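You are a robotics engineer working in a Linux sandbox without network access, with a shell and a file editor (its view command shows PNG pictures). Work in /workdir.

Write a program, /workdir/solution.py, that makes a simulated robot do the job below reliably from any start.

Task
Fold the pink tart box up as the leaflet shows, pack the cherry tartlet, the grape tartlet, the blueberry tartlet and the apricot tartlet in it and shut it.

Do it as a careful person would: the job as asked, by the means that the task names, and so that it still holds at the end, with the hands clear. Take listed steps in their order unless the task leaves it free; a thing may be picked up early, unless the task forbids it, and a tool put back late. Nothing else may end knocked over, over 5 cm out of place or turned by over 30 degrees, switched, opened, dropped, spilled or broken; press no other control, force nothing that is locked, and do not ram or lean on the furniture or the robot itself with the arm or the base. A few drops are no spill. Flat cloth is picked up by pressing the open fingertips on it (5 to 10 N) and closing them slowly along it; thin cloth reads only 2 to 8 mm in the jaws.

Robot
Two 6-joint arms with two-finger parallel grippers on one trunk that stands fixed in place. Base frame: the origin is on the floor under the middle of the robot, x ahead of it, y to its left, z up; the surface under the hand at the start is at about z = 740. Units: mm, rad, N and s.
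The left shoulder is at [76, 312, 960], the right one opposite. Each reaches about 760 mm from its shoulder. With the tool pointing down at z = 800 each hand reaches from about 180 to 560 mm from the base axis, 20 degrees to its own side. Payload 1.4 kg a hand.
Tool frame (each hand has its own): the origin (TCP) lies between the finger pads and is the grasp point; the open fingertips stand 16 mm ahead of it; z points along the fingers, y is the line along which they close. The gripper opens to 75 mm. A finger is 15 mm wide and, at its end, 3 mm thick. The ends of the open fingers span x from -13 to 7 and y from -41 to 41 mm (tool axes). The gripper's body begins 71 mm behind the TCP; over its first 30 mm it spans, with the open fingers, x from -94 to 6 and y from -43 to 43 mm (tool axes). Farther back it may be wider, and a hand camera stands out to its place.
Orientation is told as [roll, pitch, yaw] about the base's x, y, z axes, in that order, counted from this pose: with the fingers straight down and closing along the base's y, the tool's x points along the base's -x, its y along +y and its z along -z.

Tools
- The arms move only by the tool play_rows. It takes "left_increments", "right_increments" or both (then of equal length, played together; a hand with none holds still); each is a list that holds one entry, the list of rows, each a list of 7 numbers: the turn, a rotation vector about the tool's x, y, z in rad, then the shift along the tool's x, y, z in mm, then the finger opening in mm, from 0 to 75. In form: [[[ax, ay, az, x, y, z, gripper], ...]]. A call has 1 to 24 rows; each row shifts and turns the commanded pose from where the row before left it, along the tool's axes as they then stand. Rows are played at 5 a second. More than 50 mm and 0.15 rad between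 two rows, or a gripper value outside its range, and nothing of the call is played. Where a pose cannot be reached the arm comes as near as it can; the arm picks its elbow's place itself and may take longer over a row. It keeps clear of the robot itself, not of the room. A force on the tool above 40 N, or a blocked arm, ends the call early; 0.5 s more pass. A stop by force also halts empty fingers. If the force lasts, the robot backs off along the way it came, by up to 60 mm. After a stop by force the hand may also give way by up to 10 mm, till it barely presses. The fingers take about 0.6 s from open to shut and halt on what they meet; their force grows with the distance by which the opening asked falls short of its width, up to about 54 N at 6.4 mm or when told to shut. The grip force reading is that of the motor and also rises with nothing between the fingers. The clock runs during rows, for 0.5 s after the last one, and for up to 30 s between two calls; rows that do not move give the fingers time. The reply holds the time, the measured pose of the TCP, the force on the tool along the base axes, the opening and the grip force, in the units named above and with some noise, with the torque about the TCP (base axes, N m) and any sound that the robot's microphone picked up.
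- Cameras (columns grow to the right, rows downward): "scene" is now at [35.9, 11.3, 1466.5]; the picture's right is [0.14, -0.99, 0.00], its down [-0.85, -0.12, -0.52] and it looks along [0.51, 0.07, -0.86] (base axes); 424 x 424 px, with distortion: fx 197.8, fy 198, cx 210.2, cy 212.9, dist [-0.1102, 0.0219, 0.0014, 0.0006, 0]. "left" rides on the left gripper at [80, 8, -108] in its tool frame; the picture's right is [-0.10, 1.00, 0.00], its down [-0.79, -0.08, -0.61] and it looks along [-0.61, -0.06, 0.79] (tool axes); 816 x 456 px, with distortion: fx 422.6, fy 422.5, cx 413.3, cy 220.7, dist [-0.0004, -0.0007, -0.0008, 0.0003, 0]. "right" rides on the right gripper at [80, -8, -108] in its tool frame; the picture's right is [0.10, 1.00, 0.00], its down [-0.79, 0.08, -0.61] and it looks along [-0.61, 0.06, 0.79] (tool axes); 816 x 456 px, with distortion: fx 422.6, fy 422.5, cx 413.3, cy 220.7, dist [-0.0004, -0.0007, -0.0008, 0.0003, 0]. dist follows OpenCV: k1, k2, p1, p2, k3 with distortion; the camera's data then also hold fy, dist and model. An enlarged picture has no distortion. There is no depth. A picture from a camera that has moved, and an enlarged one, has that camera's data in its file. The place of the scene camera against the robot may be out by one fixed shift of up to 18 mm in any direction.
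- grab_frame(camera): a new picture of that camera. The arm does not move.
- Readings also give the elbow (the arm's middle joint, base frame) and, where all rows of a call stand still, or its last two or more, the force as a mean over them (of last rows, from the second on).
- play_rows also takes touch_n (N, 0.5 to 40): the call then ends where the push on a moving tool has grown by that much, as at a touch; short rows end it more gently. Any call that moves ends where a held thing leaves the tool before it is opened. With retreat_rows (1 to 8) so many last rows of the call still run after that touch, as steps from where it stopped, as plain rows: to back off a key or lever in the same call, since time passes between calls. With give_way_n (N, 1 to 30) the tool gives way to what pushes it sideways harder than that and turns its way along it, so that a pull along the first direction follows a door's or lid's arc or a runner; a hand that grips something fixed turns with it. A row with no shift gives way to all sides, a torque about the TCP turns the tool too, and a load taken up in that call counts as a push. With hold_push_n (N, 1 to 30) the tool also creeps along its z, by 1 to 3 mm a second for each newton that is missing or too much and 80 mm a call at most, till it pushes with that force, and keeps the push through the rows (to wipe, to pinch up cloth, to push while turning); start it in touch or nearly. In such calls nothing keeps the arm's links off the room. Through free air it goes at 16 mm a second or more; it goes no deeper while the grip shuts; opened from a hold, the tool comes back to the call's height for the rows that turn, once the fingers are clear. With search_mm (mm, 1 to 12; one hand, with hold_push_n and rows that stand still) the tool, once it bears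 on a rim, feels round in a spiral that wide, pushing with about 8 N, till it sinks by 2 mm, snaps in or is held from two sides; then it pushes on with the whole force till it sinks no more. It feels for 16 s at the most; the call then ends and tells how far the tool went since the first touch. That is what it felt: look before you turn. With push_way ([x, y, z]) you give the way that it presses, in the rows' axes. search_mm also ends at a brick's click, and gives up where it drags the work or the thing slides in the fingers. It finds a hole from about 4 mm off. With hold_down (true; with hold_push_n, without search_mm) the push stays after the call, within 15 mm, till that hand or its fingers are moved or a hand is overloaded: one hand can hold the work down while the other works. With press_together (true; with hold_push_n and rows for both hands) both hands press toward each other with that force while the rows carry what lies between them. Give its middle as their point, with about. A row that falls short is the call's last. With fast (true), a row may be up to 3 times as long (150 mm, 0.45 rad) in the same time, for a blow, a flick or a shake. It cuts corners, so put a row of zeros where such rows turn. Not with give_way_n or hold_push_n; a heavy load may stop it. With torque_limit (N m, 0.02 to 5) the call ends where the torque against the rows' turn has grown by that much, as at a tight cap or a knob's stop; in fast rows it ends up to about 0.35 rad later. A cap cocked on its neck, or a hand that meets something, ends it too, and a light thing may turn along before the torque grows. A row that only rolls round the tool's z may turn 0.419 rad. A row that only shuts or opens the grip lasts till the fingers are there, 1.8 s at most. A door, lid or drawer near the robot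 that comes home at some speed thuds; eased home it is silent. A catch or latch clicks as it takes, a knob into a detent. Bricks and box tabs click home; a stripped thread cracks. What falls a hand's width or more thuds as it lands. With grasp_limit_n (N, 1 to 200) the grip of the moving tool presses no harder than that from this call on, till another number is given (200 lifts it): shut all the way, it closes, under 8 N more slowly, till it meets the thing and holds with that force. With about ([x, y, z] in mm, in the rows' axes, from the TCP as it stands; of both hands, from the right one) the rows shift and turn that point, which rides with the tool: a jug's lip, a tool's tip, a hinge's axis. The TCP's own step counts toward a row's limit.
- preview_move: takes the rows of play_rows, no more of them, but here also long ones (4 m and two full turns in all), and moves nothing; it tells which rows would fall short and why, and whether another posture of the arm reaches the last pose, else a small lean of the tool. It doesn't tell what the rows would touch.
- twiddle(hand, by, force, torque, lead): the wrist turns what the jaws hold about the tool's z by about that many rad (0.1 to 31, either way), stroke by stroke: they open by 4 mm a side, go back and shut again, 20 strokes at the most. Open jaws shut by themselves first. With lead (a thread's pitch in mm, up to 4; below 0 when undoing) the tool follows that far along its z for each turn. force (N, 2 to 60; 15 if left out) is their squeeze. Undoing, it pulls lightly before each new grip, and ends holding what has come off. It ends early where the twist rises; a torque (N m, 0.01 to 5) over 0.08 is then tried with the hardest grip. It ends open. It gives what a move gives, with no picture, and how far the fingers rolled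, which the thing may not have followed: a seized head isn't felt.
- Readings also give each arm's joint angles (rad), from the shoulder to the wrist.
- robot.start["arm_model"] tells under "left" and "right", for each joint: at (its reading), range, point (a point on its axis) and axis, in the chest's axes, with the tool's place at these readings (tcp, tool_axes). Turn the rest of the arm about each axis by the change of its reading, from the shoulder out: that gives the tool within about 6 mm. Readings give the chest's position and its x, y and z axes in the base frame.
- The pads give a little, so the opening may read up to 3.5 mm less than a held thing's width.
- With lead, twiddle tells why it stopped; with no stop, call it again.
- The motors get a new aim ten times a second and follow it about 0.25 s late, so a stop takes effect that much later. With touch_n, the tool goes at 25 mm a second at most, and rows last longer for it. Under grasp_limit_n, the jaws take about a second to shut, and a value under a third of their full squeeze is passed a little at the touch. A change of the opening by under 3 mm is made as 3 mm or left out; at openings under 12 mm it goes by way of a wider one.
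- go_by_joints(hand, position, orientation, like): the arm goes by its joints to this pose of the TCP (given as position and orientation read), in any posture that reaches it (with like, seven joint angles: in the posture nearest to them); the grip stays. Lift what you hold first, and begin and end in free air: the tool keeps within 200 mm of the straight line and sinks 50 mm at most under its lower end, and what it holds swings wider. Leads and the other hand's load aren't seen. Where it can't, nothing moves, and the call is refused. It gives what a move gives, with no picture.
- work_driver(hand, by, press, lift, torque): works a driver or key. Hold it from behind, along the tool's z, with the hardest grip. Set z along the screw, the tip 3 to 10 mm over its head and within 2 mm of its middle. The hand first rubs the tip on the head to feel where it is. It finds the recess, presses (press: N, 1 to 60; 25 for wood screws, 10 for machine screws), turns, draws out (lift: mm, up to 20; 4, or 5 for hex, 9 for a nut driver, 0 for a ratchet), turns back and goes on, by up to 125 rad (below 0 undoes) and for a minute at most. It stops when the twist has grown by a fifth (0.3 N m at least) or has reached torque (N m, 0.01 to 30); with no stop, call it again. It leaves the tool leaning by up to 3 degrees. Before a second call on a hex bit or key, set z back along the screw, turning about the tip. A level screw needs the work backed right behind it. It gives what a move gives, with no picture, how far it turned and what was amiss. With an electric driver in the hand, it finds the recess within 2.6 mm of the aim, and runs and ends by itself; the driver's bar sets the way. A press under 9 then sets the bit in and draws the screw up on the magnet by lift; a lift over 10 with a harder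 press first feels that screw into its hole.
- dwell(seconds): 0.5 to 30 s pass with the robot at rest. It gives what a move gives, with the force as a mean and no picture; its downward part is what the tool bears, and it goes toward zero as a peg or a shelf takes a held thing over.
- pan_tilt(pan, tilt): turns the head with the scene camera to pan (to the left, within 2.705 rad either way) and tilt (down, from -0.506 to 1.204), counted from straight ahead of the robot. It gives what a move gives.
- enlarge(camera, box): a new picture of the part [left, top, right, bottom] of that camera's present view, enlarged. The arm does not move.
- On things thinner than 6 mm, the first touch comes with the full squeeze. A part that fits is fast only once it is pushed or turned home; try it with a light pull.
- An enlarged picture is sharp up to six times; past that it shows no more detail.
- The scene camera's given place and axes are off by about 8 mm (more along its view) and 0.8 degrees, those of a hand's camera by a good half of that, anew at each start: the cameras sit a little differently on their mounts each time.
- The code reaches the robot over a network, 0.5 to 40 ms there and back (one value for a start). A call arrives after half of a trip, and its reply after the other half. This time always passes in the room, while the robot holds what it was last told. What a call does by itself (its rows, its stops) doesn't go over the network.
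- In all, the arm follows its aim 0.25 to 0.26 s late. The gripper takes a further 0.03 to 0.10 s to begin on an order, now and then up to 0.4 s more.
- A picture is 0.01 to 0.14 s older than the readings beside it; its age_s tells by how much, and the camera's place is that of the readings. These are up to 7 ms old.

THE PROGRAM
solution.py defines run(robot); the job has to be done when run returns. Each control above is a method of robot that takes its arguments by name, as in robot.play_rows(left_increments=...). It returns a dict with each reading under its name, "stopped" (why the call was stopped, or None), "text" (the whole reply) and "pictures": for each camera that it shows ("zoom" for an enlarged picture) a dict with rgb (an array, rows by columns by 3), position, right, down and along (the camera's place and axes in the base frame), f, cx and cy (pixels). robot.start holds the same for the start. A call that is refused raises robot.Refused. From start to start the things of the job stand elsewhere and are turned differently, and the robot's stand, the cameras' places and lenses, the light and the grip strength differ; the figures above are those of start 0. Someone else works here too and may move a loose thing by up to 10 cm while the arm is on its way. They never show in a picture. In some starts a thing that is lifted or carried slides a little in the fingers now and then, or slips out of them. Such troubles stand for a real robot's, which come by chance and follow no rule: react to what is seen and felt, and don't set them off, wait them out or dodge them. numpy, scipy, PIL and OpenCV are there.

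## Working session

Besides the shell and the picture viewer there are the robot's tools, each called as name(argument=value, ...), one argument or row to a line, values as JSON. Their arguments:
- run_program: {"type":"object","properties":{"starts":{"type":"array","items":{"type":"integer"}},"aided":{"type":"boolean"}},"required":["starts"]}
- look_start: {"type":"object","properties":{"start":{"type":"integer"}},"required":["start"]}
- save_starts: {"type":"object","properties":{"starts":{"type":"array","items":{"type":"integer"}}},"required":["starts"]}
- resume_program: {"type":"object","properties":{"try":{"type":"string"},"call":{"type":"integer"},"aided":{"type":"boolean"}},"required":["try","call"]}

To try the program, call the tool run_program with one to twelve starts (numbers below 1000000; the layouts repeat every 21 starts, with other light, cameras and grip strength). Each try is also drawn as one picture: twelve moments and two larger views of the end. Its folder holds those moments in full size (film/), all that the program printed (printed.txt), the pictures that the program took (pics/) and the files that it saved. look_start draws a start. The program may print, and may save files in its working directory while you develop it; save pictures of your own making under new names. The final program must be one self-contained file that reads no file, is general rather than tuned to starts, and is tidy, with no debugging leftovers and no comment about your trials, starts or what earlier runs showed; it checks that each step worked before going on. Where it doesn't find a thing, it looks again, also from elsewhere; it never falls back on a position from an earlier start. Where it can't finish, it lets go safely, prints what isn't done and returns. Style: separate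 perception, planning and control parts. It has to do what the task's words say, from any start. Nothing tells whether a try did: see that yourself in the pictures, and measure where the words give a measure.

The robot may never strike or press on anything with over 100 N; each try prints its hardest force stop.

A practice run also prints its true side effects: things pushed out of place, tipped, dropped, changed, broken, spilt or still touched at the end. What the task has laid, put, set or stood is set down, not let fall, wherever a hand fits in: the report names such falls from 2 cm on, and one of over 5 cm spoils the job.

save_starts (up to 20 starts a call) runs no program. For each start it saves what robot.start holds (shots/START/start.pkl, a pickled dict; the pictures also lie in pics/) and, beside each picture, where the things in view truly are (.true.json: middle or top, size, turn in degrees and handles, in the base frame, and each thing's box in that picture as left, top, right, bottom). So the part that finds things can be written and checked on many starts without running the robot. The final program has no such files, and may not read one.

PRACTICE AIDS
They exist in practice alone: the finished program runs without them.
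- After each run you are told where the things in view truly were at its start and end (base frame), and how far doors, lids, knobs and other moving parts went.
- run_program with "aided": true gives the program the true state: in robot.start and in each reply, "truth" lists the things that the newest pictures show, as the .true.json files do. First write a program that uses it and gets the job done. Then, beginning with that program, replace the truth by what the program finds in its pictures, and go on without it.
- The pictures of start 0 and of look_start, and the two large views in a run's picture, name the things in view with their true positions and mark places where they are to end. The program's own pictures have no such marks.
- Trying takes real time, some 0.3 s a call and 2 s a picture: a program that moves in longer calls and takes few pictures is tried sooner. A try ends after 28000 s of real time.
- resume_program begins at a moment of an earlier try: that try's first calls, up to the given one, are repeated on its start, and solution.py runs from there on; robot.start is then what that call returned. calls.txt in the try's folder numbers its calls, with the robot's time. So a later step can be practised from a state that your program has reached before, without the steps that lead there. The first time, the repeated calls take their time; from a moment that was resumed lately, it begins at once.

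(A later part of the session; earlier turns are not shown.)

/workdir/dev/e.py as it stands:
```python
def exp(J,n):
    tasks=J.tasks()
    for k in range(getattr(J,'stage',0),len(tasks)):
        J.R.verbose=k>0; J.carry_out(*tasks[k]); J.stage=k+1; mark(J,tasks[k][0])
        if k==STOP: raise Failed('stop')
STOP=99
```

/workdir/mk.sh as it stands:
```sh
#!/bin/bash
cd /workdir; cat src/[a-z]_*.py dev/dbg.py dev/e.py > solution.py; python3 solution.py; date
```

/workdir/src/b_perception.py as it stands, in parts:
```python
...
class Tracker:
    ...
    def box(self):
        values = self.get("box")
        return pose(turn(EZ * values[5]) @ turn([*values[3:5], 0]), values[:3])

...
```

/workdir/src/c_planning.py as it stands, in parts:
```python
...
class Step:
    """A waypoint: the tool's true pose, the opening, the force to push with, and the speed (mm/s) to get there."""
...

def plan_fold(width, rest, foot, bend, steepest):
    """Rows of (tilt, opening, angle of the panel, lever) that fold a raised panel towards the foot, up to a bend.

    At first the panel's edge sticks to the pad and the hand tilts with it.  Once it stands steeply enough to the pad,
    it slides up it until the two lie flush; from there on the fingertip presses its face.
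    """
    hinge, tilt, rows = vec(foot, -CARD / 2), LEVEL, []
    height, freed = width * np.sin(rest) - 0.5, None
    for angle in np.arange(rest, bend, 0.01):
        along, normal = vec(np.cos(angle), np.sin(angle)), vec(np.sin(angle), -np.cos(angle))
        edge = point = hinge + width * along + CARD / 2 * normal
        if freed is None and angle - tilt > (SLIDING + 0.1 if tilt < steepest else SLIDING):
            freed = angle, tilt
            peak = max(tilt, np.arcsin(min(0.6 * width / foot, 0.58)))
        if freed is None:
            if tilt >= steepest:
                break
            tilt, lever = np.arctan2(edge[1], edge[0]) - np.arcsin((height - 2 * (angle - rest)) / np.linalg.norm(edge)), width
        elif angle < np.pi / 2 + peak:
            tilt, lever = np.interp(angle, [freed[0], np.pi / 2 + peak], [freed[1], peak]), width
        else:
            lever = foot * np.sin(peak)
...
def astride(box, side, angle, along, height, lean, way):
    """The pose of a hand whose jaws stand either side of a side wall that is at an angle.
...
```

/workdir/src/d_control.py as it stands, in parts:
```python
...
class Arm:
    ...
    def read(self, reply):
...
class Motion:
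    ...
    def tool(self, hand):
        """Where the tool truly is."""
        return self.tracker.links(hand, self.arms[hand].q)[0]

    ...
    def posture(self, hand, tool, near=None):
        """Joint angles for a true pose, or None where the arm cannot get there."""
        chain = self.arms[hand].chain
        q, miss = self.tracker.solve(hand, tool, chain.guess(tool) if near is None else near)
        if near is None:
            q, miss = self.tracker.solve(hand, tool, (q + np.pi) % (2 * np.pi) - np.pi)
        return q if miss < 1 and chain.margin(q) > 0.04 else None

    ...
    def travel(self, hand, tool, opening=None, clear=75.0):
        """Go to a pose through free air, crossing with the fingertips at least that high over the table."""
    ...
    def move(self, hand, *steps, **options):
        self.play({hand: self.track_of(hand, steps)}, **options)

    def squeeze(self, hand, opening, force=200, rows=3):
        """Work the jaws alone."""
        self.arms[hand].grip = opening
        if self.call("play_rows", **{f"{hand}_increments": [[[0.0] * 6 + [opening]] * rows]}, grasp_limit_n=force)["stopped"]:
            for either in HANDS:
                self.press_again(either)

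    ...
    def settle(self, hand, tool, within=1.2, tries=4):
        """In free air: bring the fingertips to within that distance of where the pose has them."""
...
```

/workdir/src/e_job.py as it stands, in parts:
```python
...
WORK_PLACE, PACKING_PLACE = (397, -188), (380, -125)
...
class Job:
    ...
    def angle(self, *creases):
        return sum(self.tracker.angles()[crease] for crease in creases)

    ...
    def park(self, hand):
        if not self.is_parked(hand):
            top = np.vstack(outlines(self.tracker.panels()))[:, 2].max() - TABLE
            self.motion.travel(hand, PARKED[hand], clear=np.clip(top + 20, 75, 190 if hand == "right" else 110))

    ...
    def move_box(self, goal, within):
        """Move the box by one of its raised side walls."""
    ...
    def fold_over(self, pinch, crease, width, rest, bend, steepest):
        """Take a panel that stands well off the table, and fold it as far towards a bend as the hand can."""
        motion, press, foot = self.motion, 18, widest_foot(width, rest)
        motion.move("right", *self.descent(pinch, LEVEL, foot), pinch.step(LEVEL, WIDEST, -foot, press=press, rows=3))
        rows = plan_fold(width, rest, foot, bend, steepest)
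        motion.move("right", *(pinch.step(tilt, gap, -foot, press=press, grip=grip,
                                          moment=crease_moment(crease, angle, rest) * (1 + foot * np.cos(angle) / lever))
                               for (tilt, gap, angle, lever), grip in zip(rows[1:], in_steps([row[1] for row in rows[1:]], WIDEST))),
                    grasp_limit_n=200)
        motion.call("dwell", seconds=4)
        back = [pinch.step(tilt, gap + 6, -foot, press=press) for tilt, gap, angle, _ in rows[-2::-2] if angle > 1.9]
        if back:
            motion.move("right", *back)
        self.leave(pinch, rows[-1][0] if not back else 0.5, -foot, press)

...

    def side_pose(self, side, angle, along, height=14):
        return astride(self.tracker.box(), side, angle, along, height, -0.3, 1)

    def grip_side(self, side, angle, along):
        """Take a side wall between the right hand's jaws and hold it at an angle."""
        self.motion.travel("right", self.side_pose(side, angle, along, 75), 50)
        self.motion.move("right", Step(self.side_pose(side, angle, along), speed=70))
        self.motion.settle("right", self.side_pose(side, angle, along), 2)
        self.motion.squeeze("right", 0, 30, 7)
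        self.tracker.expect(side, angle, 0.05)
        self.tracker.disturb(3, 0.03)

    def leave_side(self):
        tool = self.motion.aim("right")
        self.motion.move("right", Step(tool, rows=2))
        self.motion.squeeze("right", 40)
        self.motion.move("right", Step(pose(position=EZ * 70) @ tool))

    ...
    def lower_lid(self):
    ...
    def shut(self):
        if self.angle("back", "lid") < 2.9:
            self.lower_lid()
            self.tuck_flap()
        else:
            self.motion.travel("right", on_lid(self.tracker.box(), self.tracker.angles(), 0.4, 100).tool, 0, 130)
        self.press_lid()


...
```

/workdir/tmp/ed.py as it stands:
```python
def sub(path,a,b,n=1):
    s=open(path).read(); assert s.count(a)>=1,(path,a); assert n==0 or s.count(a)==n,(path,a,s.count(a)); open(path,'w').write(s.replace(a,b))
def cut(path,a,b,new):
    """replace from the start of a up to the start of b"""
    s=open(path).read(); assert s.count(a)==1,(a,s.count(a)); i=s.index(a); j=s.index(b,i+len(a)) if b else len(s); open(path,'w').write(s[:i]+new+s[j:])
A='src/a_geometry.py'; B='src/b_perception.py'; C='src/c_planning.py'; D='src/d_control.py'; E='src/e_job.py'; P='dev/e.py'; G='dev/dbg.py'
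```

```bash
cd /workdir; cat src/a_geometry.py
```

```text
"""Fold the pink tart box, pack the four tartlets in it and shut it.

Units are mm, rad, N and s.  Box axes: x across the box (away from the robot), y towards its
front wall, z up from the table.  Panels are described as they lie in the flat blank.
"""
import contextlib
import itertools
import re

import cv2
import numpy as np
from scipy.ndimage import map_coordinates
from scipy.spatial.transform import Rotation

# ======================================================================================
# Geometry
# ======================================================================================

TABLE = 740.0
EX, EY, EZ = np.eye(3)
HANDS = ("left", "right")
POINTING_DOWN = np.diag([-1.0, 1.0, -1.0])


class Failed(Exception):
    """A step could not be done."""


def vec(*values):
    return np.array(values, float)


def unit(v):
    v = np.asarray(v, float)
    return v / np.maximum(np.linalg.norm(v, axis=-1, keepdims=True), 1e-12)


def cross(a, b):
    return a[..., [1, 2, 0]] * b[..., [2, 0, 1]] - a[..., [2, 0, 1]] * b[..., [1, 2, 0]]


def turn(v):
    """Rotation matrix of a rotation vector."""
    return cv2.Rodrigues(np.asarray(v, float))[0]


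def turn_of(matrix):
    """Rotation vector of a rotation matrix."""
    return Rotation.from_matrix(matrix).as_rotvec()


def pose(rotation=np.eye(3), position=(0, 0, 0)):
    matrix = np.eye(4)
    matrix[:3, :3], matrix[:3, 3] = rotation, position
    return matrix


def turn_about(point, v):
    rotation = turn(v)
    return pose(rotation, point - rotation @ point)


def apply(matrix, points):
    return np.asarray(points, float) @ matrix[:3, :3].T + matrix[:3, 3]


def axes(z, x):
    """Rotation with the given z axis and its x axis as near to x as can be."""
    z = unit(z)
    x = unit(np.asarray(x, float) - z * np.dot(x, z))
    return np.stack([x, cross(z, x), z], 1)


def blend(a, b, share):
    """The pose that lies that share of the way from a to b."""
    rotation = a[:3, :3] @ turn(share * turn_of(a[:3, :3].T @ b[:3, :3]))
    return pose(rotation, a[:3, 3] + share * (b[:3, 3] - a[:3, 3]))


def hinge_twist(point, axis):
    """Motion (shift of the origin, turn) made by a unit turn about an axis through a point."""
    return np.concatenate([cross(point, axis), axis], -1)


def rigid_twists(point, frame=np.eye(3)):
    """Six twists: shifts along the frame's axes, then turns about them through the point."""
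    return np.vstack([np.hstack([frame.T, np.zeros((3, 3))]), hinge_twist(point[None], frame.T)])


# ======================================================================================
# The box
# ======================================================================================

CARD = 3.0
HALF_WIDTH, HALF_LENGTH, HEIGHT = 81.5, 86.5, 49.0


class Panel:
    """One stiff piece of the blank.  Its outline starts and ends on the crease it hangs from."""

    def __init__(self, name, parent, pivot, axis, outline, creases=()):
        self.name, self.parent = name, parent
        self.pivot, self.axis = vec(*pivot, CARD / 2), vec(*axis, 0)
        self.outline = np.array(outline, float)
        self.cuts = [(a, b) for i, (a, b) in enumerate(zip(self.outline, self.outline[1:])) if i not in creases]
        hull = cv2.convexHull(self.outline.astype(np.float32))[:, 0].astype(float)
        self.middle = hull.mean(0)
        normals = unit(np.roll(hull, -1, 0) - hull)[:, ::-1] * [1, -1]
        self.normals = normals * np.sign(((hull - self.middle) * normals).sum(1))[:, None]
        self.limits = (hull * self.normals).sum(1)

    def outside(self, points):
        """How far points of the blank's plane lie outside the panel (below 0 within it)."""
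        return (points[..., :2] @ self.normals.T - self.limits).max(-1)


def make_panels():
    def mirrored(half):
        return half + [(-x, y) for x, y in half[::-1]]

    panels = [
        Panel("base", None, (0, 0), (0, 0), mirrored([(81.5, -86.5), (81.5, 86.5)]), range(3)),
        Panel("front", "base", (0, 86.5), (1, 0), mirrored([(81.5, 86.5), (82.9, 92), (82.9, 136.8)]), [0, 2, 4]),
        Panel("rim", "front", (0, 135.5), (1, 0), mirrored([(78.3, 135.5), (78.3, 142.5)]), range(3)),
        Panel("inner", "rim", (0, 142.5), (1, 0),
              mirrored([(78.3, 142.5), (75.8, 189.8), (62, 189.8), (60.5, 192.7), (29, 192.7), (27.5, 189.8)])),
        Panel("back", "base", (0, -86.5), (-1, 0), mirrored([(81.7, -86.5), (81.7, -135.5)]), [1]),
        Panel("lid", "back", (0, -135.5), (-1, 0), mirrored([(77.7, -135.5), (77.7, -298.5)]), range(3)),
        Panel("flap", "lid", (0, -298.5), (-1, 0), mirrored([(72, -298.5), (61, -340)]))]
    for side, s in (("far", 1), ("near", -1)):
        def placed(points):
            return [(s * x, y) for x, y in points]

        panels += [
            Panel(f"{side} side", "base", (s * 81.5, 0), (0, -s),
                  placed([(81.5, 84), (130.3, 84), (130.3, -84), (81.5, -84)]), [0, 2]),
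            Panel(f"{side} front ear", f"{side} side", (0, 83.5), (1, 0),
                  placed([(84.6, 83.5), (84.6, 143.6), (118, 143.6), (128.4, 123.6), (128.4, 83.5)])),
            Panel(f"{side} back ear", f"{side} side", (0, -83.5), (-1, 0),
                  placed([(85, -83.5), (85, -139.4), (119, -139.4), (128.7, -119.5), (128.7, -83.5)])),
            Panel(f"{side} wing", "lid", (s * 77, 0), (0, -s),
                  placed([(77.7, -142), (85, -144), (93, -150.5), (101, -159), (109, -171), (118.3, -186.5),
                          (118.3, -276.3), (77.7, -291.5)]))]
    return {panel.name: panel for panel in panels}


PANELS = make_panels()
HINGES = [name for name in PANELS if name != "base"]
HELD_BY_TABS = ("front", "rim", "inner", "near side", "far side", "near front ear", "far front ear")

TARTLETS = ("cherry", "grape", "blueberry", "apricot")
TART_RADIUS, TART_HEIGHT, TART_TAPER, BOARD = 26.3, 19.0, 0.35, 12.0


def lineage(name):
    """The hinges that move a panel."""
    return [] if name == "base" else lineage(PANELS[name].parent) + [name]


def fold(base, angles):
    """For each panel the pose that takes it from the flat blank to where it is."""
    poses = {"base": base}
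    for name in HINGES:
        panel = PANELS[name]
        poses[name] = poses[panel.parent] @ turn_about(panel.pivot, panel.axis * angles.get(name, 0.0))
    return poses


# ======================================================================================
# The arms
# ======================================================================================

TIP = vec(3, 0, 15)


class Chain:
    """Kinematics of one arm.  Poses are those of the TCP."""

    USED = [0, 1, 3, 4, 5, 6]

    def __init__(self, start, hand):
        model = start["arm_model"][hand]
        chest = vec(*start["chest position"])
        self.zero = vec(*model["at"])[self.USED]
        self.low, self.high = np.array(model["range"])[self.USED].T
        self.points = np.array(model["point"])[self.USED] + chest
        self.axes = unit(np.array(model["axis"])[self.USED])
        self.tool = pose(axes(model["tool_axes"][2], model["tool_axes"][0]), model["tcp"] + chest)

    def links(self, q):
        """The tool's pose, and a point and the direction of each joint's axis."""
        moved, points, directions = np.eye(4), np.empty((6, 3)), np.empty((6, 3))
        for j in range(6):
            points[j], directions[j] = apply(moved, self.points[j]), moved[:3, :3] @ self.axes[j]
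            moved = moved @ turn_about(self.points[j], self.axes[j] * (q[j] - self.zero[j]))
        return moved @ self.tool, points, directions

    def forward(self, q):
        return self.links(q)[0]

    def solve(self, goal, q):
        """Joint angles near q for a pose, and what is left of the miss (about mm)."""
        q = np.array(q, float)
        for _ in range(40):
            tool, points, directions = self.links(q)
            miss = np.r_[(goal[:3, 3] - tool[:3, 3]) / 200, turn_of(goal[:3, :3] @ tool[:3, :3].T)]
            if np.abs(miss).max() < 5e-5:
                break
            jacobian = np.vstack([cross(directions, tool[:3, 3] - points).T / 200, directions.T])
            step = np.linalg.solve(jacobian.T @ jacobian + 1e-4 * np.eye(6), jacobian.T @ miss)
            q = q + step * min(1.0, 0.4 / np.abs(step).max())
        return q, 200 * np.linalg.norm(miss)

    def guess(self, goal):
        """A posture from which solve finds the usual, elbow-up solution."""
        dx, dy = goal[:2, 3] - self.points[0, :2]
        return vec(np.arctan2(dy, dx) * self.axes[0, 2], 0.8, 1.3, 0.6, 1.57, 0.0)

    def margin(self, q):
        """How far the nearest joint is from its end."""
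        return min((q - self.low).min(), (self.high - q).min())

    def torques(self, q, force, point=TIP, moment=(0, 0, 0)):
        """Joint torques (N m) that make a point of the tool push with a force, and twist with a moment."""
        tool, points, directions = self.links(q)
        return cross(directions, apply(tool, point) - points) @ force / 1000 + directions @ moment
```

```bash
cd /workdir; cp -r src bak/src_081; cat > tmp/e1.py <<'E'
exec(open('tmp/ed.py').read())
sub(C,'''def plan_fold(width, rest, foot, bend, steepest):
    """Rows of (tilt, opening, angle of the panel, lever) that fold a raised panel towards the foot, up to a bend.

    At first the panel's edge sticks to the pad and the hand tilts with it.  Once it stands steeply enough to the pad,
    it slides up it until the two lie flush; from there on the fingertip presses its face.
    """''','''def plan_fold(width, rest, foot, bend, steepest, highest):
    """Rows of (tilt, opening, angle of the panel, lever) that fold a raised panel towards the foot, up to a bend.

    At first the panel's edge sticks to the pad and the hand tilts with it, up to the steepest tilt.  Once the panel
    stands steeply enough to the pad, it slides up it until the two lie flush, at the highest tilt at most;
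    from there on the fingertip presses its face.
    """''')
sub(C,"peak = max(tilt, np.arcsin(min(0.6 * width / foot, 0.58)))","peak = max(tilt, np.arcsin(min(0.6 * width / foot, np.sin(highest))))")
sub(E,'''        rows = plan_fold(width, rest, foot, bend, steepest)
''','''        for highest in (0.62, 0.56, 0.5, 0.44):
            rows = plan_fold(width, rest, foot, bend, min(steepest, highest + 0.2), highest)
            if all(motion.posture("right", pinch.tool(tilt, gap, -foot, 3.5)) is not None for tilt, gap, *_ in rows):
                break
''')
sub(E,'min(steepest, highest + 0.2), highest','steepest, highest')
sub(E,'''    def side_pose(self, side, angle, along, height=14):
        return astride(self.tracker.box(), side, angle, along, height, -0.3, 1)

    def grip_side(self, side, angle, along):
        """Take a side wall between the right hand's jaws and hold it at an angle."""
        self.motion.travel("right", self.side_pose(side, angle, along, 75), 50)
        self.motion.move("right", Step(self.side_pose(side, angle, along), speed=70))
        self.motion.settle("right", self.side_pose(side, angle, along), 2)
''','''    def grip_side(self, side, angle, along):
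        """Take a side wall between the right hand's jaws and hold it at an angle; beside tartlets, only by its top."""
        height, opening = (28, 26) if self.packed else (14, 50)
        above, astraddle = (astride(self.tracker.box(), side, angle, along, z, -0.3, 1) for z in (75, height))
        self.motion.travel("right", above, opening)
        self.motion.move("right", Step(astraddle, speed=70))
        self.motion.settle("right", astraddle, 2)
''')
sub(E,'self.motion.squeeze("right", 40)\n','self.motion.squeeze("right", 22 if self.packed else 40)\n')
sub(E,'''        if self.angle("back", "lid") < 2.9:
            self.lower_lid()
''','''        if self.angle("back", "lid") < 2.9:
            if self.angle("back", "lid") < 1.2:
                self.move_box(PACKING_PLACE, 28)
                self.park("right")
            self.lower_lid()
''')
E
python3 tmp/e1.py; grep -n side_pose src/*.py; ./mk.sh && python3 dev/dry.py 5
```

```text
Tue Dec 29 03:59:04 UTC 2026
  grasp cherry [ 8.44  0.24 -0.29 -1.45]
  grasp grape [ 8.46  0.08 -0.53 -0.65]
  grasp blueberry [ 7.65  0.4  -0.44 -1.76]
  grasp apricot [ 7.3   0.48 -0.63 -0.77]
5 ok 677 s; lowest over y>0/35: carry_out/raise_sides/hold/travel 32/54 carry_out/raise_sides/hold 26/58 carry_out/raise_sides/let_go -57/-36 carry_out/raise_front 19/38 carry_out/lock_front/roll_front 38/43 carry_out/pack_all/pack/move_tartlet/take_tartlet 16/16 carry_out/pack_all/pack/move_tartlet/dsd/set_down_tartlet 24/24 carry_out/shut/lower_lid/clamp_box 25/25 carry_out/shut/lower_lid/unclamp_box 13/13 
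 margins carry_out/pack_all/move_box 0.13 carry_out/pack_all/move_box/leave_side 0.13 
 trunk carry_out/pack_all/move_box/grip_side/travel 122 carry_out/pack_all/move_box/travel 162 carry_out/pack_all/park/travel 114 carry_out/pack_all/pack/move_tartlet/take_tartlet/travel 138
```

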